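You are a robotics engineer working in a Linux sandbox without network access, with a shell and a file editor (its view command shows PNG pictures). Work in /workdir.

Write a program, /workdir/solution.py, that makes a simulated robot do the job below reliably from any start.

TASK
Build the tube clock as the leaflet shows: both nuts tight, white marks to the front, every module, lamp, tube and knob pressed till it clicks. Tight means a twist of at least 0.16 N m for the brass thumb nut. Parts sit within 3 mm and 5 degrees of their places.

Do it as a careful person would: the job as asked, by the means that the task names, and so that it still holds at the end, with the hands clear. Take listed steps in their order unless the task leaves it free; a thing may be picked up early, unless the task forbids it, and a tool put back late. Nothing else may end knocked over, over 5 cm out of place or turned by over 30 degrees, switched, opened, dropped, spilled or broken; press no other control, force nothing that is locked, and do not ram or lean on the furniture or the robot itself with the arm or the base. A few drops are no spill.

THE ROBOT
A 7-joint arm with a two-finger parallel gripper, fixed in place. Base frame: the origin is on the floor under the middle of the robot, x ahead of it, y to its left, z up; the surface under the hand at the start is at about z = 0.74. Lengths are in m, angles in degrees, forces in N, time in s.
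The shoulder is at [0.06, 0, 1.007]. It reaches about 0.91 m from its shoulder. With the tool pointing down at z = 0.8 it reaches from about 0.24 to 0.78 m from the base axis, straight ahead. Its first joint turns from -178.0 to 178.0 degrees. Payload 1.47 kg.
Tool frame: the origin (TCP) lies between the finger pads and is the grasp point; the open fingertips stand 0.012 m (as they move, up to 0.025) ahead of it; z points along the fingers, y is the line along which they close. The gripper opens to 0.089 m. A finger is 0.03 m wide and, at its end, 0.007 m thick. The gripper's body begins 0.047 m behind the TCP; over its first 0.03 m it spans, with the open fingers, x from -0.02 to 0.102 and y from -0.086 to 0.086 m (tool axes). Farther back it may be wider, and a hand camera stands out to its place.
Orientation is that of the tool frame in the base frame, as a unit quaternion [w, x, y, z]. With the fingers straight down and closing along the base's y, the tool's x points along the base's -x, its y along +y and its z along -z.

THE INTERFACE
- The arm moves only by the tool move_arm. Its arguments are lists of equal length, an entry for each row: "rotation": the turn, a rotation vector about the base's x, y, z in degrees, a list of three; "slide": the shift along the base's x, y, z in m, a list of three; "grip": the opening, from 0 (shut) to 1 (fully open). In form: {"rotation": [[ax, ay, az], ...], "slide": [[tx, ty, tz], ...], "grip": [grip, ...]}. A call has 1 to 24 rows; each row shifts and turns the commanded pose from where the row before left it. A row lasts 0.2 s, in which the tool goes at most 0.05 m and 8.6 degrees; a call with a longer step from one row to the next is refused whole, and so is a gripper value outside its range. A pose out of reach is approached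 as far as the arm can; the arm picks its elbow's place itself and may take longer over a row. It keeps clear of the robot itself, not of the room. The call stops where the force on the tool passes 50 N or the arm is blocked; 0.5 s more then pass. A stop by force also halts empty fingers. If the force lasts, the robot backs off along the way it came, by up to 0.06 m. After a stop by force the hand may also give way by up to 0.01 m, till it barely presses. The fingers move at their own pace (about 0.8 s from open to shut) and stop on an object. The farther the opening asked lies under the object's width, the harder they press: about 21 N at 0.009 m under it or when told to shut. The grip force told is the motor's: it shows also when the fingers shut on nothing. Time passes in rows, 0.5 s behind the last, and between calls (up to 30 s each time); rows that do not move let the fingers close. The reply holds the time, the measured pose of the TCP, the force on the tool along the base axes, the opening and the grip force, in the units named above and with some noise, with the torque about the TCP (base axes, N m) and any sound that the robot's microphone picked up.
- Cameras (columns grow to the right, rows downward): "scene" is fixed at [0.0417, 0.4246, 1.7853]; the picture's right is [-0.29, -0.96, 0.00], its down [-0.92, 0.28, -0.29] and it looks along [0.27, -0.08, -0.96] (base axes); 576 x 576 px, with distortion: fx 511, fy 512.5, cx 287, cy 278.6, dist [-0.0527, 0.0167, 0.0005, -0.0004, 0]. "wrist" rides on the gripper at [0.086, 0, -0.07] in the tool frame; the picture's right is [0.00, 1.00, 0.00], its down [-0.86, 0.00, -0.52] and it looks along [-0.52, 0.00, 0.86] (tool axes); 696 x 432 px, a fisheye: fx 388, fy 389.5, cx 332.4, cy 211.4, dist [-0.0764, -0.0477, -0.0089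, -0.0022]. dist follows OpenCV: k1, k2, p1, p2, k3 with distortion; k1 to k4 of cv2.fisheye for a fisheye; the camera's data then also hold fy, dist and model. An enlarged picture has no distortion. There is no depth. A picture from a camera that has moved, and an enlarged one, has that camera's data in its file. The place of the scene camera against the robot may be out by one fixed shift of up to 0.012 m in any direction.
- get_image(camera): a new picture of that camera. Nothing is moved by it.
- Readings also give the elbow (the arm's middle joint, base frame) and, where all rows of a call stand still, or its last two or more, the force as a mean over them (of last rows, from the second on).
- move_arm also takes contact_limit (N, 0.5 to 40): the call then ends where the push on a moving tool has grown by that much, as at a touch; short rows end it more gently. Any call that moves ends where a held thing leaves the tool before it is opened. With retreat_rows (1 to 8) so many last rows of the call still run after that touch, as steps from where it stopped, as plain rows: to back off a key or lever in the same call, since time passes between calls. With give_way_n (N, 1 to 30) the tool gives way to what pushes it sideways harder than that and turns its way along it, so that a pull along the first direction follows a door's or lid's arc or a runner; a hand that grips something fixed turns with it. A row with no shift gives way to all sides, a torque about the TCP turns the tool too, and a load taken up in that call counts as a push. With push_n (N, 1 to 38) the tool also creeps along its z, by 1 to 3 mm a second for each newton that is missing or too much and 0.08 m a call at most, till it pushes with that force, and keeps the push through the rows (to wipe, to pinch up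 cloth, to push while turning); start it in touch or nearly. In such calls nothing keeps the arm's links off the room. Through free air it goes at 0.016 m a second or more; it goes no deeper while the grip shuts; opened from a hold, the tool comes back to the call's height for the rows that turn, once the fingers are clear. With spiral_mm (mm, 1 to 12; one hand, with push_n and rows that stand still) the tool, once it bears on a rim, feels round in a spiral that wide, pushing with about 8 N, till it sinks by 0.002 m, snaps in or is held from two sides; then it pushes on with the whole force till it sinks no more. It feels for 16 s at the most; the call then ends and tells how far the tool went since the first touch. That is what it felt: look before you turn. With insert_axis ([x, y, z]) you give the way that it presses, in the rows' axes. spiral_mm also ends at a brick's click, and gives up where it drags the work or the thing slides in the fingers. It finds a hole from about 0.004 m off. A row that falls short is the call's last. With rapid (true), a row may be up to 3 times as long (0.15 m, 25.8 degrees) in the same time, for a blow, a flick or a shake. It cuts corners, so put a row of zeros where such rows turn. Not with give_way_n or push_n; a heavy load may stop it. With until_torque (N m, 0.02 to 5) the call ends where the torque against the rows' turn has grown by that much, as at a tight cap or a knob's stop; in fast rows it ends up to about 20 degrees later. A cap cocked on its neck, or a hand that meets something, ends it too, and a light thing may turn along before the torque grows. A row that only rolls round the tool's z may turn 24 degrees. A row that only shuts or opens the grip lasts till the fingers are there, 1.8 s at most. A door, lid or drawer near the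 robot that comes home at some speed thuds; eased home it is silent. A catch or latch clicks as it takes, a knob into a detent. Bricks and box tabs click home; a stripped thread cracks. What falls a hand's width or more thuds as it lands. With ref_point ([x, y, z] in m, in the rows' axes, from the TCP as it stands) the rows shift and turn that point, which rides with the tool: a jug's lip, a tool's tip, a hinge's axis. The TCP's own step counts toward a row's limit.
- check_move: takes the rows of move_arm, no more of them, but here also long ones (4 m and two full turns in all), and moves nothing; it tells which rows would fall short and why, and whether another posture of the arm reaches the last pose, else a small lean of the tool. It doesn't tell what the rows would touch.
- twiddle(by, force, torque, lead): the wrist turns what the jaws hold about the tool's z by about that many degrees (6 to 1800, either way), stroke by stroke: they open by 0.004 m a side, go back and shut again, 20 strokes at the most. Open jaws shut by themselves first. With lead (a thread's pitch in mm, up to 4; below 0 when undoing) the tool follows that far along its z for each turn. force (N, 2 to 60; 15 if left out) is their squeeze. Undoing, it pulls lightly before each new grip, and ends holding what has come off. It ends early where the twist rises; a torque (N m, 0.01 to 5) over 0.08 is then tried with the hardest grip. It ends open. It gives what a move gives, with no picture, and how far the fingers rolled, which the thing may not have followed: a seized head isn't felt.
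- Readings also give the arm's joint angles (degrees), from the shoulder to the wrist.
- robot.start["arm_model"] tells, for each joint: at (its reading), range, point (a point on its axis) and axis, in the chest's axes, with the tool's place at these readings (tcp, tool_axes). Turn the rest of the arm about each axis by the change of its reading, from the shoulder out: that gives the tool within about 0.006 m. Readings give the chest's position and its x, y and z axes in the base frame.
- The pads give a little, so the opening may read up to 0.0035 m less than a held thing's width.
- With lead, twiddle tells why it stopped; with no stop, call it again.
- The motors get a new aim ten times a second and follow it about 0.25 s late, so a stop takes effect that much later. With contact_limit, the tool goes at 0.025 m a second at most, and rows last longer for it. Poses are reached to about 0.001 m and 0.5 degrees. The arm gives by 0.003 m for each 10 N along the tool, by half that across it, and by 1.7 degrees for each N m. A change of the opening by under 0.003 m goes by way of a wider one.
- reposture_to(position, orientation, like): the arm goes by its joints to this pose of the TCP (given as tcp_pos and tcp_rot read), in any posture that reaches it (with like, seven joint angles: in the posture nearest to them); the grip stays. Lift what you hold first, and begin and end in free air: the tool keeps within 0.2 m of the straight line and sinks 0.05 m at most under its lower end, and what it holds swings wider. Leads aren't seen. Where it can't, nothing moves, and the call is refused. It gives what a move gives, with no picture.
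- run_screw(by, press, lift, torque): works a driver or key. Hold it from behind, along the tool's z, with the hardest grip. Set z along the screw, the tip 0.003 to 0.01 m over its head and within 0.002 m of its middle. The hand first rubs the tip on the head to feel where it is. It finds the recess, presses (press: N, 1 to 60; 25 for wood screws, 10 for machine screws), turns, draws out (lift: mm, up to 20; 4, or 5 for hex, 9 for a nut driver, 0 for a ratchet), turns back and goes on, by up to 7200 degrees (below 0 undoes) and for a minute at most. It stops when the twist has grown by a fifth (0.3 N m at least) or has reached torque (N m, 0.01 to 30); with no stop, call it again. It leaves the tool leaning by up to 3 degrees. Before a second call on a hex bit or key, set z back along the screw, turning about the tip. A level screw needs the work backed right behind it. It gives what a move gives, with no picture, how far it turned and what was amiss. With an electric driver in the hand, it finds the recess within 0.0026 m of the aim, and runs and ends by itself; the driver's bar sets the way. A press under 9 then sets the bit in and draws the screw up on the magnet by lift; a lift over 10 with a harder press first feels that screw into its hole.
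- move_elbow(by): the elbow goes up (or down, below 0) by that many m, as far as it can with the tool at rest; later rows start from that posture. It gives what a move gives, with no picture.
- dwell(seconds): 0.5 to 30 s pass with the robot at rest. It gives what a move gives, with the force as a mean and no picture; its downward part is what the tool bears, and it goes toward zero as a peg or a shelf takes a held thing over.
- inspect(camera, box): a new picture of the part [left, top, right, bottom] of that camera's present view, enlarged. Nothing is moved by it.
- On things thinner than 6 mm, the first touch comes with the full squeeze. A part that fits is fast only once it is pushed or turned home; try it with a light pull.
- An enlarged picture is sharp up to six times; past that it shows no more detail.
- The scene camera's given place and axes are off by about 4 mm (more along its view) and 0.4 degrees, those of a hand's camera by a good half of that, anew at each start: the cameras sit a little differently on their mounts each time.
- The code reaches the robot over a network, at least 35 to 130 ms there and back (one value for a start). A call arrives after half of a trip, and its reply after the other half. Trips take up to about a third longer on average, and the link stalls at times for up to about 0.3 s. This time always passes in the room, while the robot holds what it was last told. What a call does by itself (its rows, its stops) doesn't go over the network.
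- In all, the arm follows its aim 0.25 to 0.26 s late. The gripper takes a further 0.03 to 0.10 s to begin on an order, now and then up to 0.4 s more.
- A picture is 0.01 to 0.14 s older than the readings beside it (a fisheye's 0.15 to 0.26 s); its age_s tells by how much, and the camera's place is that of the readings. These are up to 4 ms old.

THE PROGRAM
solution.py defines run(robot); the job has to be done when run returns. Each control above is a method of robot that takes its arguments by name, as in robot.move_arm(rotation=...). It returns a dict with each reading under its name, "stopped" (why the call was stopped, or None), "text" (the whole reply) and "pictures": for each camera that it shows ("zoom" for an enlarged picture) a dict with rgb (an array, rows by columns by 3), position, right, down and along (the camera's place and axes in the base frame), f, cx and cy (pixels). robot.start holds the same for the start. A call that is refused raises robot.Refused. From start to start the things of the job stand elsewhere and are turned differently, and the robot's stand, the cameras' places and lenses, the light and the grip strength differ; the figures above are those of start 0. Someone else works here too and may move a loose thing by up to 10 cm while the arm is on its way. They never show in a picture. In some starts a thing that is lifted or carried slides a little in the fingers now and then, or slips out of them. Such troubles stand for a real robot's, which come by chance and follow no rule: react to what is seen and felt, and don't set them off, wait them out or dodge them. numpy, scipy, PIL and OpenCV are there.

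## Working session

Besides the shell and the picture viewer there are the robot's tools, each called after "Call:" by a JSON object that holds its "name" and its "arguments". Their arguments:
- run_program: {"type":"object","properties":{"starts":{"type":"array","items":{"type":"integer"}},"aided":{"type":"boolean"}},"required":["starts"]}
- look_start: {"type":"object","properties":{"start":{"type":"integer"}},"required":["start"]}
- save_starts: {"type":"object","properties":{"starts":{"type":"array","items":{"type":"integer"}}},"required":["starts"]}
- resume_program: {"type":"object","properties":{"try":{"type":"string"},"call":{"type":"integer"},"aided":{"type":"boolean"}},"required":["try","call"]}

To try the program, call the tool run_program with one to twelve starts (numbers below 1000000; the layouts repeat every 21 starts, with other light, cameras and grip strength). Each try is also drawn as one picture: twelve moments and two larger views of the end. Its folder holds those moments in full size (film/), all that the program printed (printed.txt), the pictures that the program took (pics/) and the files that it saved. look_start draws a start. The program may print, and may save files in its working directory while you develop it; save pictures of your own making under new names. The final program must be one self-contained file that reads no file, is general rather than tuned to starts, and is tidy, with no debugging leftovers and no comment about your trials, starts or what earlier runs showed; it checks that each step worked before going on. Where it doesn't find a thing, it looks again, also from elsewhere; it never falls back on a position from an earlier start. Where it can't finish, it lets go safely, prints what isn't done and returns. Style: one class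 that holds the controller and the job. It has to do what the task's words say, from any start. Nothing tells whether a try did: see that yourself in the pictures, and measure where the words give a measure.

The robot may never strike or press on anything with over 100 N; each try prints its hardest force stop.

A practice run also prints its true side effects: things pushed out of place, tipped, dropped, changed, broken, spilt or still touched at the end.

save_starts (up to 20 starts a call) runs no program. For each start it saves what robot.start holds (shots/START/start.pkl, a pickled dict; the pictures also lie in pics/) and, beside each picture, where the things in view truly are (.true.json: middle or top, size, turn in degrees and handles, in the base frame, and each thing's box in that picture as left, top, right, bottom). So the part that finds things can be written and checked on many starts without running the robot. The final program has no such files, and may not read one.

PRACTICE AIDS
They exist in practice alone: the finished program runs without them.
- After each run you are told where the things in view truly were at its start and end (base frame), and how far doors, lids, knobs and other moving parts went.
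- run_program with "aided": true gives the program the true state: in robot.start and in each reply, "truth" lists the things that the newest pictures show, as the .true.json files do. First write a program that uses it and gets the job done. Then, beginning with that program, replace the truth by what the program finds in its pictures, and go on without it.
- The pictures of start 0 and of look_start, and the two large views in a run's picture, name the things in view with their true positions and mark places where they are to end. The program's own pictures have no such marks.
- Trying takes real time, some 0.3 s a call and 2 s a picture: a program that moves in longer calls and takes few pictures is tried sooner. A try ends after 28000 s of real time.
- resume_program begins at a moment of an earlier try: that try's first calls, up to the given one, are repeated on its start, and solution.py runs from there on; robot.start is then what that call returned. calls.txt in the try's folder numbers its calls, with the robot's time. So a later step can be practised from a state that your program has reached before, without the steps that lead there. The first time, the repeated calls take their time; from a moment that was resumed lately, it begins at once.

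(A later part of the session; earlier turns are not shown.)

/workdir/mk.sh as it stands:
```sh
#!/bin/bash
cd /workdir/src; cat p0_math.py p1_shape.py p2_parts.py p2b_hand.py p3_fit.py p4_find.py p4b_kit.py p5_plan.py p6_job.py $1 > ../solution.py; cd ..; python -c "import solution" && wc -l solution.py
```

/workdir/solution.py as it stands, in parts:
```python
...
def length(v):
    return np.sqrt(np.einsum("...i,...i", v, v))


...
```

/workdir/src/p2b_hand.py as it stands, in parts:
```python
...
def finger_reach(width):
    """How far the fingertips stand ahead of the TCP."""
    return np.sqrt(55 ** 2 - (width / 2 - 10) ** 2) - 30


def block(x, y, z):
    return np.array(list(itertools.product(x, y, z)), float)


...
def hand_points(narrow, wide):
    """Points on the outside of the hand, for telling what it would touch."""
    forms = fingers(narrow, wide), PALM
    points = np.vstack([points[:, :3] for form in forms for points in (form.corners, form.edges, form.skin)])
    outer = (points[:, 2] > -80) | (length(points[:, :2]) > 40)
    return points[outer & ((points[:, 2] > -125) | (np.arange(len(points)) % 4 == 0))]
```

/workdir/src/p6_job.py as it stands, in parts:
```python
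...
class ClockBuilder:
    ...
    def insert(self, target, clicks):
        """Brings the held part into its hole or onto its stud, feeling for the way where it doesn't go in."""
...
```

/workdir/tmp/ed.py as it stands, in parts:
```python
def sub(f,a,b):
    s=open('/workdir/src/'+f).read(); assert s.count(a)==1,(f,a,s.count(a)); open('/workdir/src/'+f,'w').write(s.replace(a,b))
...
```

```bash
cd /workdir && cat src/p6_job.py | sed -n 1,380p
```

```text
# ---------------------------------------------------------------------------
# The controller and the job. Poses are in the kit's frame unless noted.
# ---------------------------------------------------------------------------
PATIENCE = 5000  # s
TIGHT = 0.16  # N m
NUT_PITCH = 1.0
# How far the tool may lean from the vertical while it seats a part.
MOST_LEAN = {"nut": 1, "fascia": 8, "knob": 16, "red module": 35, "blue module": 35, "yellow module": 35}


class Trouble(Exception):
    """A step didn't work out."""


class ClockBuilder:
    """A 'thing' is a part that has been found: its kind, its pose T, its mark's contrast and whether it is done.

    A 'move' is a plan for a thing: the pinch (grip), the tool's pose on the part (grasp), the fingers' gap on each side
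    and the part's target pose. While the part is in the hand, its move is 'held'."""

    def __init__(self, robot):
        self.robot, self.reply = robot, robot.start
        self.rng = np.random.default_rng(0)
        self.wrist = robot.start["pictures"]["wrist"]
        self.kit, self.eye, self.mat = np.eye(4), np.eye(4), None
        self.aim, self.opening = self.tool(), WIDEST
        self.held, self.clicked = None, False
        self.things, self.bare, self.gap_made = [], None, False
        self.clutter = np.maximum(clutter_of(FLOOR > TABLE), 50)

    # ----- The arm -----------------------------------------------------------

    def tool(self):
        axes = Rotation.from_quat(np.roll(self.reply["tcp_rot"], -1)).as_matrix()
        return inv(self.kit) @ pose(1000 * np.array(self.reply["tcp_pos"]), axes)

    def width(self):
        return 1000 * self.reply["width"]

    def shoulder(self):
        return apply(inv(self.kit), 1000 * np.array(self.reply["chest position"]) + 60 * X)

    def inward(self, point):
        """The direction from a point toward the robot."""
        return heading(self.shoulder() - point)

    def shift_frame(self, kit):
        """Takes up a better estimate of the kit's frame."""
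        self.aim, self.kit = inv(kit) @ self.kit @ self.aim, kit

    def call(self, control, **arguments):
        """Runs a control, keeps track of the commanded pose, and notices a click or the loss of a part."""
        try:
            self.reply = getattr(self.robot, control)(**arguments)
        except self.robot.Refused as refusal:
            self.aim = self.tool()
            raise Trouble(f"a move was refused ({refusal})")
        self.clicked |= "snap" in str(self.reply.get("heard"))
        tool = self.tool()
        miss = np.r_[tool[:3, 3] - self.aim[:3, 3], turn_of(tool @ inv(self.aim))]
        share = 1 if self.reply["stopped"] or "push_n" in arguments or length(miss) > 5 else 0.2
        self.aim = pose(self.aim[:3, 3] + share * miss[:3], (turn(miss[3:], share) @ self.aim)[:3, :3])
        if self.held and abs(self.width() + 1 - self.held.grip.width) > 4:
            raise Trouble(f"the {self.held.kind} has slipped")
        return not self.reply["stopped"] and not any(name.startswith("out of reach") for name in self.reply)

    def follow(self, path, **options):
        """Moves the tool through the poses; tells whether it got through without a stop."""
        for start in range(0, len(path), 24):
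            poses = self.kit @ np.array([self.aim, *path[start:start + 24]])
            self.aim = inv(self.kit) @ poses[-1]
            if not self.call("move_arm", rotation=turn_of(poses[1:] @ inv(poses[:-1])).tolist(),
                             slide=(np.diff(poses[:, :3, 3], axis=0) / 1000).tolist(),
                             grip=[self.opening / WIDEST] * (len(poses) - 1), **options):
                return False
        return True

    def move(self, goal, step=25, rest=0, **options):
        return self.follow([*line(self.aim, goal, step), *[goal] * rest], **options)

    def grip(self, opening):
        self.opening = min(opening, WIDEST)
        self.follow([self.aim])

    def squeeze(self, width):
        """Closes the fingers on something that wide, lightly at first."""
        self.grip(width - 1)
        self.grip(0)

    def raise_elbow(self):
        """Undoes the elbow's drift to the side; by the arm's joints if it has swung far round or is stretched out."""
        joints = self.reply["joint angles"]
        if abs(joints[2]) > 82 or joints[3] < 22:
            self.move(moved(self.aim, max(0, 230 - self.aim[2, 3]) * Z), rest=2)
            goal = moved(self.tool(), 70 * (joints[3] < 22) * turn(Z, self.inward(self.aim[:3, 3]))[:3, 0])
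            arm = posture(goal, self.shoulder())
            with contextlib.suppress(Trouble):
                self.call("reposture_to", position=((self.kit @ goal)[:3, 3] / 1000).tolist(),
                          orientation=self.reply["tcp_rot"],
                          like=[wrap(arm.first + heading(self.kit[:3, 0])), 20, 0, 90, 0, 60, float(arm.last)])
        elif abs(joints[2]) > 40:
            self.call("move_elbow", by=0.3)

    def travel(self, goal):
        """Takes the tool to a pose: up, across in free air, and down."""
        points = hand_points(round(min(self.opening, self.width())), round(max(self.opening, self.width())))
        relief = widened(self.relief(), 12)
        if self.held:
            points = np.vstack([points, apply(inv(self.held.grasp), PARTS[self.held.kind].skin[::5, :3])])
        elif length((goal - self.aim)[:2, 3]) > 60:
            relief = np.maximum(relief, 66)
        for attempt in range(3):
            self.raise_elbow()
            path = route(self.aim, goal, self.reply["joint angles"][6], self.shoulder())
            cruise = np.max(path[:, 2, 3] - headroom(relief, points, path)) + 22
            path[:, 2, 3] = np.maximum(path[:, 2, 3], cruise)
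            outward = unit((path[:, :3, 3] - self.shoulder()) * (1, 1, 0))
            path = moved(path, -outward * np.maximum(posture(path, self.shoulder()).stretch - 12, 0)[:, None])
            up, down = line(self.aim, path[0], 35), line(path[-1], goal, 25)
            if self.follow([*up, *path, *down, goal, goal]) and length((self.tool() - goal)[:3, 3]) < 5:
                return
        raise Trouble("the arm didn't get to its place")

    # ----- Looking -----------------------------------------------------------

    def relief(self, without=None):
        """Everything that the hand has to keep clear of."""
        return np.maximum(self.ground(without), self.clutter)

    def ground(self, without=None):
        """Everything that a part may rest on."""
        ground = BARE_KIT
        for form, T in self.known(without):
            ground = with_solids(ground, form.solids, T)
        return ground

    def known(self, without=None):
        return [(PARTS[thing.kind], thing.T) for thing in self.things if thing is not without]

    def others(self, without=None):
        return [(FIXTURES, np.eye(4)), *self.known(without)]

    def look(self, point, size, without=None):
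        """An enlarged picture of the place around a point, size mm wide, from where the hand is."""
        tool, frame = self.tool(), np.array(self.wrist["rgb"].shape[1::-1])
        ahead = apply(inv(tool @ MOUNT), point)
        half = np.clip(self.wrist["f"] * size / length(ahead) / 2, 36, frame[1] / 2 - 1)
        pixel = cv2.fisheye.projectPoints(ahead[None, None], *lens_of(self.wrist))[0].ravel()
        pixel = np.clip(pixel, half, frame - half)
        box = [int(pixel[k] + side * int(half)) for side in (-1, 1) for k in (0, 1)]
        picture = self.robot.inspect(camera="wrist", box=box)["pictures"]["zoom"]
        view = Record(image=packed(cv2.GaussianBlur(np.float32(picture["rgb"]), (0, 0), 1)), f=picture["f"],
                      centre=np.array([picture["cx"], picture["cy"]]), distance=length(ahead), told=camera_of(picture),
                      mount=self.kit @ tool @ MOUNT, hand=[(fingers(round(self.width()), round(self.width())), tool)])
        view.camera = corrected(view, self.kit, self.eye)
        self.mat = mat_colour(view) if self.mat is None else self.mat
        draw_maps(view, self.mat)
        cover(view, self.known(without))
        return view

    def view(self, point, size, distance, side, tilt, without=None):
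        """Looks at a point from as near as can be to the wished distance, side and tilt from the vertical."""
        tool = viewpoint(np.asarray(point, float), distance, side, tilt, self.relief(without), self.shoulder())
        if tool is None:
            raise Trouble("a place is out of the camera's reach")
        self.opening = WIDEST
        self.travel(tool)
        return self.look(point, size, without)

    def locate_clock(self):
        """Finds the mat from afar, then the board from close by, which also calibrates the hand camera."""
        picture = self.robot.start["pictures"]["scene"]
        for attempt in range(3):
            self.shift_frame(find_mat(picture))
            middle, self.mat = np.array([0, 25, 30.0]), None
            views = [self.view(middle, 360, 380, self.inward(middle) + 30 - 40 * attempt, 30)]
            self.shift_frame(self.kit @ find_board(views[0]))
            for x, distance, side, tilt in ((-60, 190, 70, 46), (60, 200, 150, 22), (-60, 270, -140, 30),
                                            (60, 190, -75, 46), (0, 200, -35, 22)):
                views.append(self.view(middle + x * X, 160, distance, self.inward(middle) + side, tilt))
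            kit, eye = calibrate(views, self.kit)
            if edge_support(views, BOARD, np.eye(4)) > 0.72 - 0.08 * attempt:
                self.shift_frame(kit)
                self.eye = eye
                return
            self.travel(moved(self.aim, (150 - 300 * attempt, -100, 150)))
            picture = self.robot.get_image(camera="scene")["pictures"]["scene"]
        raise Trouble("the clock wasn't found")

    def survey(self, turned=0):
        """Looks over the whole mat and its surroundings, and finds all loose parts anew."""
        spots = [np.array([x, y * flip, 0.0]) + 28 * Y for x, flip in ((-385, 1), (-130, -1), (130, 1), (385, -1))
                 for y in (-103, 103)]
        views = [self.view(spot, 300, 370, self.inward(spot) + side + turned, 30 - abs(turned) / 4)
                 for side, order in ((-30, spots), (30, spots[::-1])) for spot in order]
        self.things = [thing for thing in self.things if thing.done]
        if self.bare is None:
            self.bare = bare_table(views)
            self.note_clutter()
        self.take_stock(views)

    def note_clutter(self):
        """Takes whatever is neither bare table, nor kit, nor a known part for something to keep clear of."""
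        self.clutter = clutter_of(self.bare | (widened(self.ground(), 4) > widened(FLOOR, 4)))

    def missing(self, kind):
        """How many parts of a kind haven't been found."""
        return len(SEATS[kind]) - sum(thing.kind == kind for thing in self.things)

    def is_vacant(self, kind, T):
        """Whether no known part is where this one is thought to be."""
        middle = middle_of(PARTS[kind], T)
        return all(length(middle_of(PARTS[thing.kind], thing.T) - middle) > 11 + 9 * (thing.kind == kind)
                   for thing in self.things if "fascia" not in (kind, thing.kind) or kind == thing.kind)

    def add(self, find, views):
        self.things.append(find)
        for view in views:
            cover(view, self.known())

    def forget(self, thing):
        self.things = [other for other in self.things if other is not thing]

    def take_stock(self, views):
        """Adds the missing parts that the views show: first those in holders or on the clock, then all others."""
        for view in views:
            cover(view, self.known())
        for kind, part in PARTS.items():
            for T in HOLDERS.get(kind, []) + [moved(seat, 3 * Z) for seat in SEATS[kind]]:
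                near = showing(views, middle_of(part, T), 0.4 * part.size.max())
                if near and self.missing(kind) and self.is_vacant(kind, T) and colour_merit(near, part, T[None]) > -0.2:
                    find = appraise(near, kind, [T], self.ground(), self.others())
                    if find.support > SURE:
                        self.add(find, views)
        for kind in PARTS:
            while self.missing(kind) and self.seek(views, kind):
                self.note_clutter()

    def seek(self, views, kind):
        """Adds one more part of a kind, if the views show one. Doubtful finds get a closer look."""
        part, ground, doubtful = PARTS[kind], self.ground(), []
        room = (widened(widened(np.uint8(self.bare), 45), -49) > 0) | (widened(FLOOR, 24) > TABLE)
        places = itertools.zip_longest(*[likely_places(views, part, colour, ground, room) for colour in part.colours])
        for place in itertools.islice(filter(None, itertools.chain.from_iterable(places)), 8):
            near = showing(views, place.at, 0.4 * part.size.max())
            poses = hunt(near, part, place, ground, self.rng)
            find = appraise(near, kind, poses, ground, self.others()) if len(poses) else None
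            if find and self.is_vacant(kind, find.T):
                if find.support > SURE:
                    self.add(find, views)
                    return True
                doubtful.append(find)
        for find in sorted(doubtful, key=lambda find: -find.support)[:3]:
            with contextlib.suppress(Trouble):
                if find.support > 0.18 and self.examine(find) and self.is_vacant(kind, find.T):
                    self.add(find, views)
                    return True
        return False

    def examine(self, thing):
        """Looks at a loose part from close by, and from more sides till it is sure. Gives the views, if it is there."""
        kind, part, views = thing.kind, PARTS[thing.kind], []
        ground, others, find = self.ground(thing), self.others(thing), thing
        turns, sides = iter((45, -45, 115, -115, 180, 0)), []

        def wants_mark():
            return part.marked and tilt_of(find.T) < 6

        def was_faced():
            return any(abs(wrap(heading(-find.T[:3, 1]) - side)) < 25 for side in sides)

        while len(views) < 6:
            middle, upright = middle_of(part, find.T), tilt_of(find.T) < 6
            face_it = wants_mark() and find.mark > 0.6 * MARKED and not was_faced()
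            sides.append(heading(-find.T[:3, 1]) if face_it else self.inward(middle) + next(turns))
            size = part.size.max() + (30 if upright else 60)
            views.append(self.view(middle, size, 220 + size / 4, sides[-1], 50 if wants_mark() else 35, thing))
            find = appraise(views, kind, [find.T, thing.T][:len(views)], ground, others)
            if find.support < 0.5 or not upright:
                place = Record(colour=part.colours[-1], at=middle)
                find = appraise(views, kind, [find.T, *hunt(views, part, place, ground, self.rng)], ground, others)
            if find.support > SURE - 0.03 * min(len(views), 3):
                vars(thing).update(vars(find))
                if find.mark > MARKED and was_faced() if wants_mark() else tilt_of(find.T) < 6 or len(views) > 1:
                    break
            elif len(views) > 2 or (len(views) > 1 and find.support < 0.2):
                return None
        return views

    def find_again(self, kind, places):
        """Searches around the places where a part may have been lost, and then all over."""
        for place in places:
            with contextlib.suppress(Trouble):
                if any(map(self.missing, PARTS)):
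                    self.take_stock([self.view(place * (1, 1, 0), 330, 380, self.inward(place) + side, tilt)
                                     for side, tilt in ((-45, 32), (0, 15), (45, 32))])
        for turned in (0, 25, -25):
            if self.missing(kind) and self.reply["clock"] < PATIENCE:
                self.survey(turned)

    # ----- Handling ----------------------------------------------------------

    def plan(self, thing, targets, costs, most_lean):
        """The best way to take a part to one of the targets, or None."""
        spin = roll_of(PARTS[thing.kind], thing.T)
        move = best_move(thing.kind, thing.T @ spin, np.array(targets), np.array(costs, float),
                         widened(self.relief(thing), 2), self.shoulder(), most_lean)
        if move:
            vars(move).update(kind=thing.kind, mark=thing.mark, grasp=spin @ move.grasp, target=move.target @ inv(spin))
        return move

    def plan_to_seat(self, thing, seat):
        """The best way to take a part straight to its seat, or None."""
        part = PARTS[thing.kind]
        if part.marked and (tilt_of(thing.T) > 6 or thing.mark < MARKED):
            return None
        seats = seat @ turn(Z, [0] if part.keyed else range(0, 360, 15 if part.is_round else 180))
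        return self.plan(thing, seats, np.zeros(len(seats)), MOST_LEAN.get(thing.kind, 23))

    def holder_places(self, thing):
        """Yields the poses in which a part could stand in a free holder, with their costs."""
        part = PARTS[thing.kind]
        body = part.skin[part.skin[:, 2] > 9, :3] * (1.2, 1.2, 1)
        plays = {"tube": range(-90, 90, 15), "lamp": (-12, 0, 12)}.get(thing.kind, [0])
        for holder in HOLDERS.get(thing.kind, []):
            if not part.keyed or headroom(self.ground(thing), body, holder) > 0:
                reach = length(holder[:2, 3] - self.shoulder()[:2])
                far = length((holder - thing.T)[:2, 3]) / 1000 + max(0, reach - 620) / 50
                for half, play in itertools.product((0, 180), plays):
                    T = holder @ turn(Z, half + play) @ roll_of(part, thing.T)
                    yield T, far + abs(play) / 12 * (thing.kind == "lamp")

    def open_places(self, thing):
        """Yields the poses in which a part could be left on the mat; the nearer to upright, the lower their costs."""
        part, rests = PARTS[thing.kind], PARTS[thing.kind].rests
        if part.is_round:
            rests = rests[np.unique(np.round(tilt_of(rests) / 4), return_index=True)[1]]
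        spots = free_spots(self.relief(thing), self.shoulder(), part.size.max() / 2)
        for spot, rest, yaw in itertools.product(spots, rests, range(0, 360, 15)):
            T, tilt = moved(turn(Z, yaw) @ rest @ roll_of(part, rest), spot), tilt_of(rest)
            tilt = min(tilt, 180 - tilt) if thing.kind in REVERSIBLE else tilt
            awry = abs(abs(wrap(heading(T[:3, 2]) - self.inward(spot))) - 75) / 60 * (10 < tilt < 170)
            dead_end = 110 < tilt < 140 and abs(rest[2, 0]) > 0.5
            if tilt < tilt_of(thing.T) + 55 and not (part.keyed and tilt < 10) and not dead_end:
                turns_to_go = np.sum(tilt > np.array([10, 60, 140]))
                for drop in (0, 4, 8, 12) if part.size.max() < 30 else (0,):
                    yield moved(T, drop * Z), 1 + tilt / 20 + 11 * turns_to_go + awry + drop / 8

    def plan_to_rest(self, thing, away=0):
        """The best way to stand a part in a holder or lay it in the open, so many mm away or more, or None."""
        places = itertools.chain(self.holder_places(thing), self.open_places(thing))
        places = [(T, cost + self.rng.random() / 2) for T, cost in places if length((T - thing.T)[:2, 3]) >= away]
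        return self.plan(thing, *zip(*places), 68) if places else None

    def pick(self, thing, views, move):
        """Takes hold of a part, after a last look from just above it."""
        part = PARTS[thing.kind]
        goal = thing.T @ move.grasp
        tips = apply(goal, finger_reach(move.grip.width) * Z)
        above = max(28, apply(thing.T, part.corners)[:, 2].max() + 10 - tips[2]) * way_out(goal)
        self.opening = min(move.grip.width + 2 * move.gap, WIDEST)
        self.travel(moved(goal, above))
        middle, others = middle_of(part, thing.T), self.others(thing)
        view = self.look(middle, part.size.max() + 30, thing)
        T = refine([view, *views], thing.kind, thing.T, self.ground(thing), others, (2, 1.2, 0.8, 0.5)).T
        if edge_support([view], part, T, others, 0.7) > 0.25:
            thing.T = T @ turn(Z, -turn_of(inv(thing.T) @ T)[2] * (part.is_round and thing.mark < MARKED))
            goal = thing.T @ move.grasp
        elif not is_screened(middle, view.camera[:3, 3], widened(self.relief(thing), 6)):
            self.forget(thing)
            raise Trouble(f"the {thing.kind} is no longer where it was")
        self.move(moved(goal, above - 10 * unit(above)))
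        self.move(goal, 5, contact_limit=4)
        if (self.tool() - goal)[2, 3] > 3:
            raise Trouble(f"the fingers met something on their way to the {thing.kind}")
        self.squeeze(move.grip.width)
        if abs(self.width() + 1 - move.grip.width) > 4:
            raise Trouble(f"the fingers didn't close on the {thing.kind}")
```

```bash
cd /workdir && cat src/p6_job.py | sed -n 380,800p
```

```text
            raise Trouble(f"the fingers didn't close on the {thing.kind}")
        off = inv(goal) @ self.tool()
        move.grasp = move.grasp @ nudge([off[0, 3], 0, off[2, 3], 0, turn_of(off)[1], 0])
        self.forget(thing)
        self.held, move.origin = move, thing.T

    def carried(self):
        """The pose of the held part."""
        return self.tool() @ inv(self.held.grasp)

    def check_hold(self):
        """Sees whether the held part has slid or turned between the pads."""
        part, tool, T = PARTS[self.held.kind], self.tool(), self.carried()
        view = self.look(middle_of(part, T), part.size.max() + 40)
        T = slid(view, part, T, tool @ shift(z=finger_reach(self.held.grip.width) - 6), self.others())
        if self.held.kind == "lamp" and self.held.mark > MARKED:
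            T = spun(view, part, T, self.others())
        self.held.grasp = inv(T) @ tool

    def bring(self, target):
        """Takes the held part over its target and lowers it till it touches."""
        part = PARTS[self.held.kind]
        above = 10 - min(0, headroom(widened(self.ground(), 3), part.skin[:, :3], target))
        self.travel(moved(target, above * Z) @ self.held.grasp)
        self.check_hold()
        self.move(moved(target, (above - 4) * Z) @ self.held.grasp, 8)
        self.clicked = False
        self.move(moved(target, -2 * Z) @ self.held.grasp, 4, contact_limit=3)

    def height_over(self, target):
        return (self.carried() - target)[2, 3]

    def push(self, force, path, **options):
        self.follow(path, push_n=force, insert_axis=[0, 0, -1], **options)

    def lift(self):
        """Raises the held part, from a seat with a light pull only. Tells whether it came free."""
        start, seated = self.aim, any(is_at(self.carried(), seat) for seat in SEATS[self.held.kind])
        for attempt in range(2):
            if self.move(moved(start, 16 * Z), 4, contact_limit=4 if seated else 15):
                return True
            self.move(start, 3)
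        return False

    def insert(self, target, clicks):
        """Brings the held part into its hole or onto its stud, feeling for the way where it doesn't go in."""
        def is_home():
            return self.clicked if clicks else self.height_over(target) < 1.5

        def push_on(force):
            height = np.inf
            while not is_home() and -3 < self.height_over(target) < height - 1:
                height = self.height_over(target)
                self.push(force, [self.aim] * 8)

        force, axis = 14 if clicks else 5, pose(target[:3, 3])
        sway = np.sin(np.arange(1, 17) * np.pi / 4) * (self.held.kind != "fascia")
        for attempt in range(3):
            self.bring(target)
            push_on(force if self.height_over(target) < 2.5 else 5)
            if not is_home() and self.height_over(target) > 4 - 1.5 * attempt:
                self.push(8, [self.aim] * 3, spiral_mm=3 + attempt / 2)
            if not is_home() and self.height_over(target) > 4:
                self.push(6, axis @ turn(Z, (6 + 2.5 * attempt) * sway) @ inv(axis) @ self.aim)
            push_on(force)
            if is_home() or self.height_over(target) < 2.5 or not self.lift():
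                return
        raise Trouble(f"the {self.held.kind} didn't go in")

    def press(self, thing):
        """Presses on top of a part with shut fingers till it clicks."""
        tools = thing.T @ shift(z=PARTS[thing.kind].size[2] + finger_reach(0)) @ turn(Z, np.arange(0, 360, 15)) @ DOWN
        cost = strain_of(tools, self.shoulder(), 5) + crowding_of(moved(tools, -2 * Z), self.relief(thing), 0, 0)
        self.opening, goal = 0, tools[np.argmin(cost)]
        self.travel(moved(goal, 25 * Z))
        self.move(moved(goal, -2 * Z), 4, contact_limit=3)
        for force in (18, 26, 34):
            if not self.clicked:
                self.push(force, [self.aim] * 8)
        self.move(moved(goal, 30 * Z), 10, rest=2)

    def start_thread(self, seat):
        """Sets the held nut on its stud and turns it till it holds against a light pull."""
        seat = seat @ turn(Z, posture(seat @ self.held.grasp, self.shoulder()).last + 120)
        axis = pose(seat[:3, 3])
        for attempt in range(3):
            self.bring(seat)
            self.push(3, axis @ turn(Z, -20.0 * np.arange(1, 12)) @ inv(axis) @ self.aim)
            start = self.aim
            if not self.move(moved(start, 6 * Z), 1, contact_limit=3.5):
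                self.move(start)
                return
        raise Trouble("the nut didn't take on its thread")

    def regrip(self, seat):
        """Opens the fingers around a nut on its stud, turns the hand back and grips the nut again."""
        held, self.held = self.held, None
        self.grip(held.grip.width + 10)
        hold = pose(seat[:3, 3] + (4 + finger_reach(held.grip.width)) * Z) @ turn(Z, heading(self.aim[:3, 0])) @ DOWN
        back = -110 - posture(hold, self.shoulder()).last
        self.follow([*line(self.aim, hold, 5), *hold @ turn(Z, np.linspace(0, back, int(abs(back) / 23) + 2)[1:])])
        self.squeeze(held.grip.width)
        self.held = held

    def twist_home(self, seat, torque):
        """Turns a nut on till the twist reaches the torque; tells whether it did. The fingers end open."""
        self.regrip(seat)
        held, self.held = self.held, None
        self.call("twiddle", by=90, force=21, torque=torque, lead=NUT_PITCH)
        self.held = held
        return "torque" in str(self.reply["stopped"])

    def tighten(self, seat):
        """Runs a started nut down its stud, stroke by stroke, and turns it tight with as much margin as holds."""
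        angles = 22.0 * np.arange(1, 11)
        for stroke in range(16):
            self.regrip(seat)
            is_down = not self.follow(self.aim @ pose(np.outer(angles / 360 * NUT_PITCH, Z)) @ turn(Z, angles),
                                      until_torque=0.1)
            if is_down and any(self.twist_home(seat, margin * TIGHT) for margin in (1.45, 1.2)):
                return
        raise Trouble("the nut didn't get tight")

    def release(self, target):
        """Lets go of the held part and draws the hand away; the part is noted to be at the target or under it."""
        held, self.held = self.held, None
        drop = np.clip(gap_under(held.kind, target, self.ground()), 0, 15)
        thing = Record(kind=held.kind, T=moved(target, -drop * Z), mark=held.mark, done=False)
        self.things.append(thing)
        self.grip(held.grip.width + 2 * held.gap)
        tips = apply(self.aim, finger_reach(held.grip.width) * Z)
        rise = max(28, apply(target, PARTS[held.kind].corners)[:, 2].max() + 10 - tips[2])
        self.move(moved(self.aim, rise * way_out(self.aim)), 10, rest=2)
        return thing

    def put_down(self, target):
        """Leaves the held part in a holder or on the mat."""
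        if any(length((target - holder)[:3, 3]) < 2 for holder in HOLDERS.get(self.held.kind, [])):
            self.insert(target, False)
        else:
            self.bring(target)
        self.release(target)

    def rearrange(self, thing, views, away=0):
        """Puts a part where it can be taken better. Tells whether there was a way."""
        move = self.plan_to_rest(thing, away)
        if move:
            self.pick(thing, views, move)
            if not self.lift():
                raise Trouble(f"the {thing.kind} is stuck")
            self.put_down(move.target)
        return move is not None

    def make_room(self, thing):
        """Moves away a loose part that keeps the fingers from this one. Tells whether there was one."""
        others = [other for other in self.things if not other.done and other is not thing]
        for other in sorted(others, key=lambda other: length((other.T - thing.T)[:2, 3]))[:4]:
            self.forget(other)
            helps = self.plan_to_rest(thing)
            self.things.append(other)
            if helps and (views := self.examine(other)) and self.rearrange(other, views, 140):
                return True
        return False

    def make_gap(self, thing):
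        """Once only, eases a large low thing, like a basket, a little way from a part. Tells whether it did."""
        middle, clutter = middle_of(PARTS[thing.kind], thing.T), self.clutter
        self.clutter = widened(clutter, -20)
        helps, self.clutter = self.plan_to_rest(thing), clutter
        edge = CELLS[clutter > 0][np.argmin(length(CELLS[clutter > 0] - middle[:2]))] if helps else None
        if not helps or self.gap_made or abs(edge[0]) < MAT[:, 0].max():
            return False
        top = apply(thing.T, PARTS[thing.kind].corners)[:, 2].max() + 8
        self.shove(np.r_[edge, top + 8], [heading(middle[:2] - edge)], [0], np.maximum(self.ground(), top))
        self.gap_made = True
        self.bare |= bare_table([self.view(middle, 240, 300, self.inward(middle) + side, 20) for side in (-30, 30)])
        self.note_clutter()
        return True

    def dislodge(self, thing):
        """Pushes a part that can't be pinched as it lies a little way, where that is free and leads onto the mat."""
        part, sides = PARTS[thing.kind], np.arange(0, 360, 15)
        middle, ways = middle_of(part, thing.T), -turn(Z, sides)[:, None, :3, 0] * np.arange(0, 25, 8)[:, None]
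        room = headroom(self.relief(thing), part.skin[::3, :3], moved(thing.T, ways))
        climb = np.maximum(room[:, :1] - room, 0).mean(1)
        ends = (middle + ways[:, -1])[:, :2]
        astray = length(ends - np.clip(ends, MAT.min(0) + 20, MAT.max(0) - 20))
        top = np.r_[middle[:2], apply(thing.T, part.corners)[:, 2].max()]
        self.shove(top, sides, climb / 2 + astray / 4 + 2 * self.rng.random(len(sides)), self.ground(thing))
        self.forget(thing)
        self.find_again(thing.kind, [middle])

    def shove(self, point, sides, costs, ground):
        """With shut fingers just over the ground, pushes what is under a point a little way, from one of the sides."""
        side, back, roll, lean = np.array(list(itertools.product(
            sides, range(12, 60, 2), (-90, 90, 0, 180), range(-24, 25, 12)))).T
        frames, tips = pose(point) @ turn(Z, side) @ pose(np.outer(back, X)), fingers(0, 0).corners
        tools = frames @ turn(Z, roll) @ DOWN @ turn(Y, lean) @ shift(z=-finger_reach(0))
        tools = moved(tools, np.outer(1.5 - headroom(widened(ground, 2), tips, tools), Z))
        depth = point[2] - apply(tools, tips)[..., 2].min(1)
        cost = np.repeat(costs, len(side) // len(sides)) + back / 10 + (roll % 180 == 0)
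        cost += strain_of(tools, self.shoulder(), 25)
        cost = np.where(depth > 1, cost + np.maximum(6 - depth, 0) / 3, np.inf)
        cost[cost < np.inf] += crowding_of(tools[cost < np.inf], widened(self.relief(), 2), 0, 0)
        if not np.isfinite(cost.min()):
            raise Trouble("there is no room for the fingers")
        self.opening, goal, way = 0, tools[np.argmin(cost)], -frames[np.argmin(cost), :3, 0]
        self.travel(moved(goal, 25 * Z))
        self.move(moved(goal, -4 * Z), 4, contact_limit=3)
        self.move(moved(self.aim, Z))
        self.move(moved(self.aim, 25 * way), 3, contact_limit=6)
        self.follow([moved(self.aim, step - 3 * way) for step in (0 * Z, 15 * Z, 30 * Z)])

    def recover(self):
        """Gets the hand empty and free. A part that it still holds goes back to where it came from."""
        if self.held and self.width() > 3:
            self.held.grip = Record(width=self.width() + 1)
            with contextlib.suppress(Trouble):
                if self.lift():
                    self.put_down(self.held.origin)
        self.held = None
        self.grip(max(self.opening, self.width() + 8))
        self.move(moved(self.aim, np.clip(140 - self.aim[2, 3], 0, 60) * way_out(self.aim)), 10)

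    # ----- The job -----------------------------------------------------------

    def loose(self, kind):
        return [thing for thing in self.things if thing.kind == kind and not thing.done]

    def open_seats(self, kind):
        return [seat for seat in SEATS[kind]
                if not any(thing.done and thing.kind == kind and is_at(thing.T, seat) for thing in self.things)]

    def sits(self, thing):
        """Whether a part that was just put in place shows there."""
        part, others = PARTS[thing.kind], self.others(thing)
        middle, size = middle_of(part, thing.T), part.size.max()
        views = [self.look(middle, size + 30, thing)]
        for side in (40, -40, None):
            find = refine(views, thing.kind, thing.T, self.ground(thing), others, (1.5, 1, 0.6, 0.5))
            if find.support > 0.3 and length(middle_of(part, find.T) - middle) < 2.5 and tilt_of(find.T) < 4.5:
                return True
            if side:
                views.append(self.view(middle, size + 30, 220 + size / 3, self.inward(middle) + side, 40, thing))
        return False

    def mount(self, thing, views, move):
        """Takes a part to its seat and makes it fast there."""
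        kind, part, seat = thing.kind, PARTS[thing.kind], move.target
        self.pick(thing, views, move)
        self.clicked = False
        free = self.lift()
        if not free and not is_at(thing.T, seat):
            raise Trouble(f"the {kind} is stuck")
        if kind == "nut":
            if free:
                self.start_thread(seat)
            self.tighten(seat)
        elif free:
            self.insert(seat, part.clicks)
        thing = self.release(seat)
        if part.clicks and not self.clicked:
            self.press(thing)
        thing.done = self.clicked or self.sits(thing)
        if not thing.done:
            self.forget(thing)
            raise Trouble(f"the {kind} doesn't sit in its place")

    def attempt(self, thing, seat=None):
        """One try at bringing a part to its seat, or nearer to that."""
        near = middle_of(PARTS[thing.kind], thing.T)
        try:
            views = self.examine(thing)
            if not views:
                self.forget(thing)
                raise Trouble(f"the {thing.kind} isn't where it was")
            move = None if seat is None else self.plan_to_seat(thing, seat)
            if move:
                self.mount(thing, views, move)
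            elif not (self.rearrange(thing, views) or self.make_gap(thing) or self.make_room(thing)):
                self.dislodge(thing)
        except Trouble as trouble:
            print(f"Trying again: {trouble}.")
            last = self.tool()[:3, 3]
            self.recover()
            self.find_again(thing.kind, [last, near] if length((last - near)[:2]) > 150 else [near])

    def tidy(self):
        """Stands up the tubes and lamps that lie about, the highest first, so that they are out of the way."""
        for attempt in range(2):
            fallen = [thing for thing in self.loose("tube") + self.loose("lamp") if tilt_of(thing.T) > 6]
            for thing in sorted(fallen, key=lambda thing: -middle_of(PARTS[thing.kind], thing.T)[2]):
                move = any(thing is other for other in self.things) and self.plan_to_rest(thing)
                if move and (attempt == 0 or tilt_of(move.target) < 6):
                    self.attempt(thing)

    def install(self, kind):
        """Fills all seats of a kind, taking first what is on a seat already, then what stands upright near the arm."""
        tries = 0
        while seats := self.open_seats(kind):
            if not self.loose(kind):
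                self.find_again(kind, [])
            if not self.loose(kind) or tries == 8 or self.reply["clock"] > PATIENCE:
                raise Trouble(f"a {kind} couldn't be {'put in place' if self.loose(kind) else 'found'}")
            begun = [(thing, seat) for thing in self.loose(kind) for seat in seats if is_at(thing.T, seat)]
            nearest = min(self.loose(kind), key=lambda thing: length(thing.T[:3, 3] - self.shoulder())
                          + 400 * (tilt_of(thing.T) > 6) + 100 * tries * self.rng.random())
            nearest_seat = min(seats, key=lambda seat: length((seat - nearest.T)[:2, 3]))
            self.attempt(*(begun[0] if begun else (nearest, nearest_seat)))
            tries = tries + 1 if len(self.open_seats(kind)) == len(seats) else 0

    def review(self):
        """Looks the clock over from its front; a part that has left its seat is forgotten. Tells if all are there."""
        views = [self.view(np.array([x, 25, 50.0]), 260, 330, -90, 35) for x in (80, -80)]
        for thing in self.things:
            clamped = thing.kind in ("spacer", "fascia")
            shows = edge_support(views, PARTS[thing.kind], thing.T, self.others(thing), 0.8) > 0.25
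            if not (clamped or shows or self.sits(thing)):
                self.forget(thing)
        return not any(map(self.open_seats, SEATS))

    def build(self):
        self.locate_clock()
        self.survey()
        self.tidy()
        for attempt in range(2):
            for kind in SEATS:
                self.install(kind)
            if self.review():
                return

    def run(self):
        try:
            self.build()
        except Trouble as trouble:
            print(f"Giving up: {trouble}.")
            self.recover()
        self.move(moved(self.aim, max(0, 180 - self.aim[2, 3]) * Z))
        left = [kind for kind in SEATS if self.open_seats(kind)]
        print("Not done: " + ", ".join(left) + "." if left else "The clock is built.")


def run(robot):
    ClockBuilder(robot).run()
```

```bash
cd /workdir && cp -r src src_bak10 && cat tmp/ed.py && python - <<'EOF'
import sys
sys.path.insert(0,'tmp')
from ed import sub
sub('src/p6_job.py', "for margin in (1.45, 1.2)):", "for margin in (1.45, 1.2, 1.08)):")
sub('src/p6_job.py', "tries == 8 or", "tries == 12 or")
sub('src/p2b_hand.py', '''    points = np.vstack([points[:, :3] for form in forms for points in (form.corners, form.edges, form.skin)])
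    outer = (points[:, 2] > -80) | (length(points[:, :2]) > 40)
    return points[outer & ((points[:, 2] > -125) | (np.arange(len(points)) % 4 == 0))]''',
'''    points = np.vstack([points[:, :3] for form in forms for points in (form.corners, form.edges, form.skin)])
    outer = (points[:, 2] > -80) | (length(points[:, :2]) > 40)
    tips = [block(np.linspace(-13.5, 13.5, 8), (-width / 2 - 3.25, width / 2 + 3.25), [finger_reach(width)])
            for width in np.unique(np.linspace(narrow, wide, 3))]
    return np.vstack([*tips, points[outer & ((points[:, 2] > -125) | (np.arange(len(points)) % 4 == 0))]])''')
EOF
./mk.sh; diff solution.py tmp/final_038.py; awk 'length>120' solution.py | wc -l; grep -n "hand_points" solution.py
```

```text
def sub(f,a,b):
    s=open('/workdir/src/'+f).read(); assert s.count(a)==1,(f,a,s.count(a)); open('/workdir/src/'+f,'w').write(s.replace(a,b))
def span(f,a,b,new):
    s=open('/workdir/src/'+f).read(); assert s.count(a)==1,(f,a,s.count(a)); i=s.index(a); j=s.index(b,i+1) if b else len(s)
    open('/workdir/src/'+f,'w').write(s[:i]+new+s[j:])
1941 solution.py
0
409:def hand_points(narrow, wide):
1117:    points = hand_points(round(width), min(round(width + 2 * gap), WIDEST))
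1191:        if arm.at_ease[k] and headroom(room, hand_points(round(WIDEST), round(WIDEST)), tools[k]) > 22:
1326:        points = hand_points(round(min(self.opening, self.width())), round(max(self.opening, self.width())))Traceback (most recent call last):
  File "<stdin>", line 4, in <module>
  File "/workdir/tmp/ed.py", line 2, in sub
    s=open('/workdir/src/'+f).read(); assert s.count(a)==1,(f,a,s.count(a)); open('/workdir/src/'+f,'w').write(s.replace(a,b))
      ~~~~^^^^^^^^^^^^^^^^^^^
FileNotFoundError: [Errno 2] No such file or directory: '/workdir/src/src/p6_job.py'
```

```bash
cd /workdir && cat src/p5_plan.py
```

```text
# ---------------------------------------------------------------------------
# Reach and grasps.
# ---------------------------------------------------------------------------
def posture(tools, shoulder):
    """For tool poses, with the elbow high: the end joints' angles, how stretched the arm is, and if it is at ease."""
    def corner(a, b, across):
        return np.degrees(np.arccos(np.clip((a ** 2 + b ** 2 - across ** 2) / (2 * a * b), -1, 1)))

    def around(axis, a, b):
        return np.degrees(np.arctan2(np.sum(np.cross(a, b) * axis, axis=-1), np.sum(a * b, axis=-1)))

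    upper_arm, forearm, bend, offset, hand = 297.7, 351.1, 12.75, 76.0, 246.8
    ahead = tools[..., :3, 2]
    flange = tools[..., :3, 3] - hand * ahead - shoulder
    outward = unit(flange * (1, 1, 0))
    for _ in range(5):
        wrist = flange - offset * outward
        span, radial = length(wrist), unit(wrist * (1, 1, 0))
        slope = np.radians(angle_between(wrist, Z) + corner(span, forearm, upper_arm) + bend)[..., None]
        along = radial * np.sin(slope) + Z * np.cos(slope)
        outward = unit(along - ahead * np.sum(along * ahead, axis=-1, keepdims=True))
    roll, pitch = around(along, np.cross(Z, radial), np.cross(along, ahead)), angle_between(along, ahead)
    last = around(ahead, outward, tools[..., :3, 0])
    at_ease = ((span > 230) & (span < 640) & (length(wrist[..., :2]) > 150) & (np.abs(roll) < 115)
               & (pitch > 14) & (pitch < 140) & (np.abs(last) < 160))
    return Record(first=heading(wrist), last=last, stretch=np.maximum(span - 625, 0), at_ease=at_ease)


def lean_of(tools):
    return angle_between(tools[..., :3, 2], -Z)


def lean_cost(lean):
    return lean / 40 + (lean / 50) ** 2


@functools.cache
def holds_of(kind, index):
    """The tool poses, in a part's frame, that hold it by one of its pinches, and how poor each hold is."""
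    part = PARTS[kind]
    grip = part.grips[index]
    reach, span = finger_reach(grip.width), length(grip.ends[1] - grip.ends[0])
    side = unit(np.cross(grip.closing, -X if grip.endwise else -Z))
    facing = pose(axes=np.array([side, grip.closing, np.cross(side, grip.closing)]).T)
    facings = facing @ turn(Y, np.arange(-180, 180, 7.5))
    anchors = np.linspace(*grip.ends, 5) if span > 8 else grip.ends.mean(0, keepdims=True)
    depths = (1, 2.2, 3.5, 5, 7, 9.5) + (12,) * (kind == "fascia")
    pads = [(-across, 0, depth - reach) for across in (0, -6, 6, -12, 12) for depth in depths]
    grasps = (pose(anchors)[:, None, None] @ facings[:, None] @ pose(pads)).reshape(-1, 4, 4)
    lines = apply(inv(grasps), dots(*grip.ends, span / 20)[None] + np.array([grip.across, -grip.across])[:, None, None])
    x, depth = lines[..., 0], reach - lines[..., 2]
    touch = np.clip(np.min([15.5 - np.abs(x), depth, 39 - depth], axis=0) / 3.5, 0, 1)
    hold = np.minimum(touch.mean(2).min(0) * span / min(span, 24), 1)
    off_centre = np.abs(np.sum(x * touch, axis=(0, 2))) / (touch.sum(axis=(0, 2)) + 1e-6)
    cost = 3 * (1 - hold) + 0.04 * off_centre + 0.004 * depth.max(axis=(0, 2)) + grip.cost
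    if kind == "fascia":  # A thin plate needs pad below it, to slide on.
        cost += 0.15 * np.maximum(12 - depth.min(axis=(0, 2)), 0)
    keep, jaws = hold > 0.22, fingers(round(grip.width) + 7, round(grip.width) + 14)
    points = np.vstack([part.probes[:, :3], part.rims[:, :3]])
    for some in np.array_split(np.flatnonzero(keep), 30):
        local = apply(inv(grasps[some]), points)
        keep[some] = ~np.any([inside(body, local, margin).any(1)
                              for form, margin in ((PALM, 4), (jaws, 2.5)) for body in form.solids], axis=0)
    return grasps[keep], cost[keep]


def grasps_of(kind, index):
    """The holds of a pinch with the hand either way round, or from all round a round part, and their costs."""
    part, (grasps, cost) = PARTS[kind], holds_of(kind, index)
    if not part.is_round or part.grips[index].endwise:
        return (grasps @ turn(Z, [0, 180])[:, None]).reshape(-1, 4, 4), np.tile(cost, 2)
    spins = np.arange(0, 360, 15)
    # A tube has twelve sides, and keeps its turn best between two flats.
    on_edges = (kind == "tube") & (spins % 30 == 0)
    return (turn(Z, spins)[:, None] @ grasps).reshape(-1, 4, 4), np.add.outer(0.9 * on_edges, cost).ravel()


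def roll_of(part, T):
    """The turn about its axis that makes the flats of a lying round part stand upright."""
    return turn(Z, (heading(T[2, :2]) + 15) * (part.is_round and 6 < tilt_of(T) < 174))


def strain_of(tools, shoulder, most_lean, most_slant=0.3):
    """How awkward tool poses are for taking or leaving a part; infinite where they won't do."""
    lean, strain = lean_of(tools), np.full(tools.shape[:-2], np.inf)
    fair = (lean <= most_lean) & (np.abs(tools[..., 2, 1]) < most_slant)
    low, high = posture(tools[fair], shoulder), posture(moved(tools[fair], 45 * Z), shoulder)
    cost = lean_cost(lean[fair]) + 2 * np.abs(tools[fair][:, 2, 1]) + 0.25 * (low.last / 150) ** 2 + high.stretch / 12
    strain[fair] = np.where(low.at_ease & high.at_ease, cost, np.inf)
    return strain


def way_out(tool):
    """The direction nearest to upward in which the open fingers slide off a part."""
    return unit(Z - tool[..., :3, 1] * tool[..., 2:3, 1])


def crowding_of(tools, relief, width, gap):
    """How close the hand comes to the relief, opening from a width by a gap on each side; infinite if it touches."""
    points = hand_points(round(width), min(round(width + 2 * gap), WIDEST))
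    room = headroom(relief, points[points[:, 2] > finger_reach(width + 2 * gap) - 3], tools)
    for rise in (0, 25):
        free = room > 0.8
        room[free] = np.minimum(room[free], headroom(relief, points, moved(tools[free], rise * way_out(tools[free]))))
    return np.where(room > 0.8, 0.4 * np.maximum(3 - room, 0), np.inf)


def cheapest(costs, best, count):
    """Yields batches of flat indices by rising cost, as long as they may beat the best so far."""
    order = np.argsort(costs, axis=None)[:np.isfinite(costs).sum()]
    for start in range(0, len(order), count):
        if costs.flat[order[start]] < best.cost - 0.05:
            yield order[start:start + count]


def best_move(kind, T, targets, costs, relief, shoulder, most_lean):
    """The best grasp for taking a part from the pose T to any of the targets, or None."""
    best, most_slant = Record(cost=np.inf), 0.3 if PARTS[kind].is_round else 0.6
    for index, grip in enumerate(PARTS[kind].grips):
        grasps, own = grasps_of(kind, index)
        own += np.concatenate([strain_of(T @ some, shoulder, 56, most_slant) for some in np.array_split(grasps, 4)])
        if most_lean < 5:
            own[length(grasps[:, :2, 3]) > 0.5] = np.inf
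        if kind == "lamp" and len(targets) == 1:  # Its socket has no key, so the camera has to see its mark.
            own += np.clip(np.abs(wrap(heading(grasps[:, :3, 0]) + 90)) - 30, 0, 45) ** 2 / 400
        for gap, extra in ((6.5, 0), (3.5, 0.5)):
            for chosen in cheapest(own + extra + costs.min(), best, 400):
                taking = own[chosen] + extra + crowding_of(T @ grasps[chosen], relief, grip.width, gap)
                lean = angle_between(-targets[:, None, 2, :3], grasps[chosen, :3, 2])
                both = np.where(lean <= most_lean, taking + costs[:, None], np.inf)
                for pairs in itertools.islice(cheapest(both + lean_cost(lean), best, 500), 12):
                    t, g = np.unravel_index(pairs, both.shape)
                    tools = targets[t] @ grasps[chosen[g]]
                    cost = both[t, g] + strain_of(tools, shoulder, most_lean, most_slant)
                    cost[cost < best.cost] += crowding_of(tools[cost < best.cost], relief, grip.width, gap)
                    k = np.argmin(cost)
                    if cost[k] < best.cost:
                        vars(best).update(cost=cost[k], grip=grip, gap=gap, grasp=grasps[chosen[g[k]]],
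                                          target=targets[t[k]])
    return best if np.isfinite(best.cost) else None


def free_spots(relief, shoulder, radius):
    """A few places on the mat with that much room around them, in easy reach; the roomiest first."""
    room = cv2.distanceTransform(np.uint8(relief == 0), cv2.DIST_L2, 5)
    open_air = cv2.distanceTransform(np.uint8(relief < 30), cv2.DIST_L2, 5)
    awkward = np.abs(length(CELLS - np.float32(shoulder[:2])) - 470)
    merit = np.minimum(room, radius + 25) + np.minimum(open_air, 100) / 3 - awkward / 12
    merit[room < min(radius + 4, 0.9 * room.max())] = -np.inf
    spots = []
    while len(spots) < 3 and np.isfinite(merit.max()):
        spots.append(np.r_[CELLS[np.unravel_index(np.argmax(merit), merit.shape)], 0.0])
        merit[length(CELLS - np.float32(spots[-1][:2])) < 90] = -np.inf
    return spots


def is_screened(point, eyes, relief):
    """Whether the relief stands between a point and each of the eyes."""
    rays = point + unit(eyes - point)[..., None, :] * np.arange(20, 180, 4)[:, None]
    return np.any(rays[..., 2] < height_under(relief, rays), axis=-1)


def viewpoint(point, distance, side, tilt, relief, shoulder):
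    """The tool pose nearest to the wished one that is in reach and in free air, and from which the point shows."""
    turned, tilted, farther, rolled = np.array(list(itertools.product(
        (0, 15, -15, 30, -30, 50, -50, 75, -75, 110, -110, 150, -150), (0, -8, 8, -18, 18), (1, 1.25, 1.6),
        (0, 30, -30, 65, -65)))).T
    cameras = pose(point) @ turn(Z, side + turned) @ turn(Y, tilt + tilted) @ pose(np.outer(distance * farther, Z))
    tools = cameras @ turn(Z, rolled - 90) @ DOWN @ turn(X, -5) @ inv(MOUNT)
    cost = (np.abs(turned) / 20 + np.abs(tilted) / 8 + 5 * farther + np.abs(rolled) / 40
            + 4 * is_screened(point, cameras[:, :3, 3], relief))
    arm, room = posture(tools, shoulder), widened(relief, 12)
    for k in np.argsort(cost + arm.stretch / 8):
        if arm.at_ease[k] and headroom(room, hand_points(round(WIDEST), round(WIDEST)), tools[k]) > 22:
            return tools[k]
    return None


def line(start, goal, step, roll=0.0):
    """Poses from just after the start to the goal, a row apart. The tool rolls by about the given angle."""
    lean, way = swing(start[:3, 2], goal[:3, 2]), (goal - start)[:3, 3]
    roll += wrap(turn_of(inv(lean @ start) @ goal)[2] - roll)
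    shares = np.linspace(0, 1, int(max(length(way) / step, (length(turn_of(lean)) + abs(roll)) / 8.2)) + 2)[1:]
    turns = turn(turn_of(lean), shares) @ start @ turn(Z, roll * shares)
    return pose(start[:3, 3] + np.outer(shares, way), turns[:, :3, :3])


def route(start, goal, last_joint, shoulder):
    """Poses from the start to the goal along which the arm stays at ease and its last joint within range."""
    def leg(a, b, last):
        here, there = posture(a, shoulder), posture(b, shoulder)
        return line(a, b, 45, there.last - (last + wrap(here.last - last)) - wrap(there.first - here.first))

    path = leg(start, goal, last_joint)
    if not posture(path, shoulder).at_ease[2:-2].all():
        middle = (start + goal)[:3, 3] / 2 - shoulder
        middle[:2] *= np.clip(length(middle[:2]), 380, 580) / length(middle[:2])
        last = np.clip((last_joint + posture(goal, shoulder).last) / 2, -140, 140)
        via = pose(shoulder + middle) @ turn(Z, heading(middle) - last) @ DOWN
        path = [*leg(start, via, last_joint), *leg(via, goal, last)]
    return np.array([start, *path])
```

```bash
cd /workdir && md5sum solution.py && diff -r src src_bak10 && python - <<'EOF'
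import sys
sys.path.insert(0,'tmp')
from ed import sub
sub('p6_job.py', "for margin in (1.45, 1.2)):", "for margin in (1.45, 1.2, 1.08)):")
sub('p6_job.py', "tries == 8 or", "tries == 12 or")
sub('p2b_hand.py', '''    return points[outer & ((points[:, 2] > -125) | (np.arange(len(points)) % 4 == 0))]''',
'''    tips = [block(np.linspace(-13.5, 13.5, 8), (-width / 2 - 3.25, width / 2 + 3.25), [finger_reach(width)])
            for width in np.unique(np.linspace(narrow, wide, 3))]
    return np.vstack([*tips, points[outer & ((points[:, 2] > -125) | (np.arange(len(points)) % 4 == 0))]])''')
EOF
./mk.sh; diff solution.py tmp/final_038.py; awk 'length>120' solution.py | wc -l
```

```text
9c17ac6eceb1e09f1268fc3a65e11ab6  solution.py
1943 solution.py
414,416c414
<     tips = [block(np.linspace(-13.5, 13.5, 8), (-width / 2 - 3.25, width / 2 + 3.25), [finger_reach(width)])
<             for width in np.unique(np.linspace(narrow, wide, 3))]
<     return np.vstack([*tips, points[outer & ((points[:, 2] > -125) | (np.arange(len(points)) % 4 == 0))]])
---
>     return points[outer & ((points[:, 2] > -125) | (np.arange(len(points)) % 4 == 0))]
1719c1717
<             if is_down and any(self.twist_home(seat, margin * TIGHT) for margin in (1.45, 1.2, 1.08)):
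---
>             if is_down and any(self.twist_home(seat, margin * TIGHT) for margin in (1.45, 1.2)):
1902c1900
<             if not self.loose(kind) or tries == 12 or self.reply["clock"] > PATIENCE:
---
>             if not self.loose(kind) or tries == 8 or self.reply["clock"] > PATIENCE:
0
```

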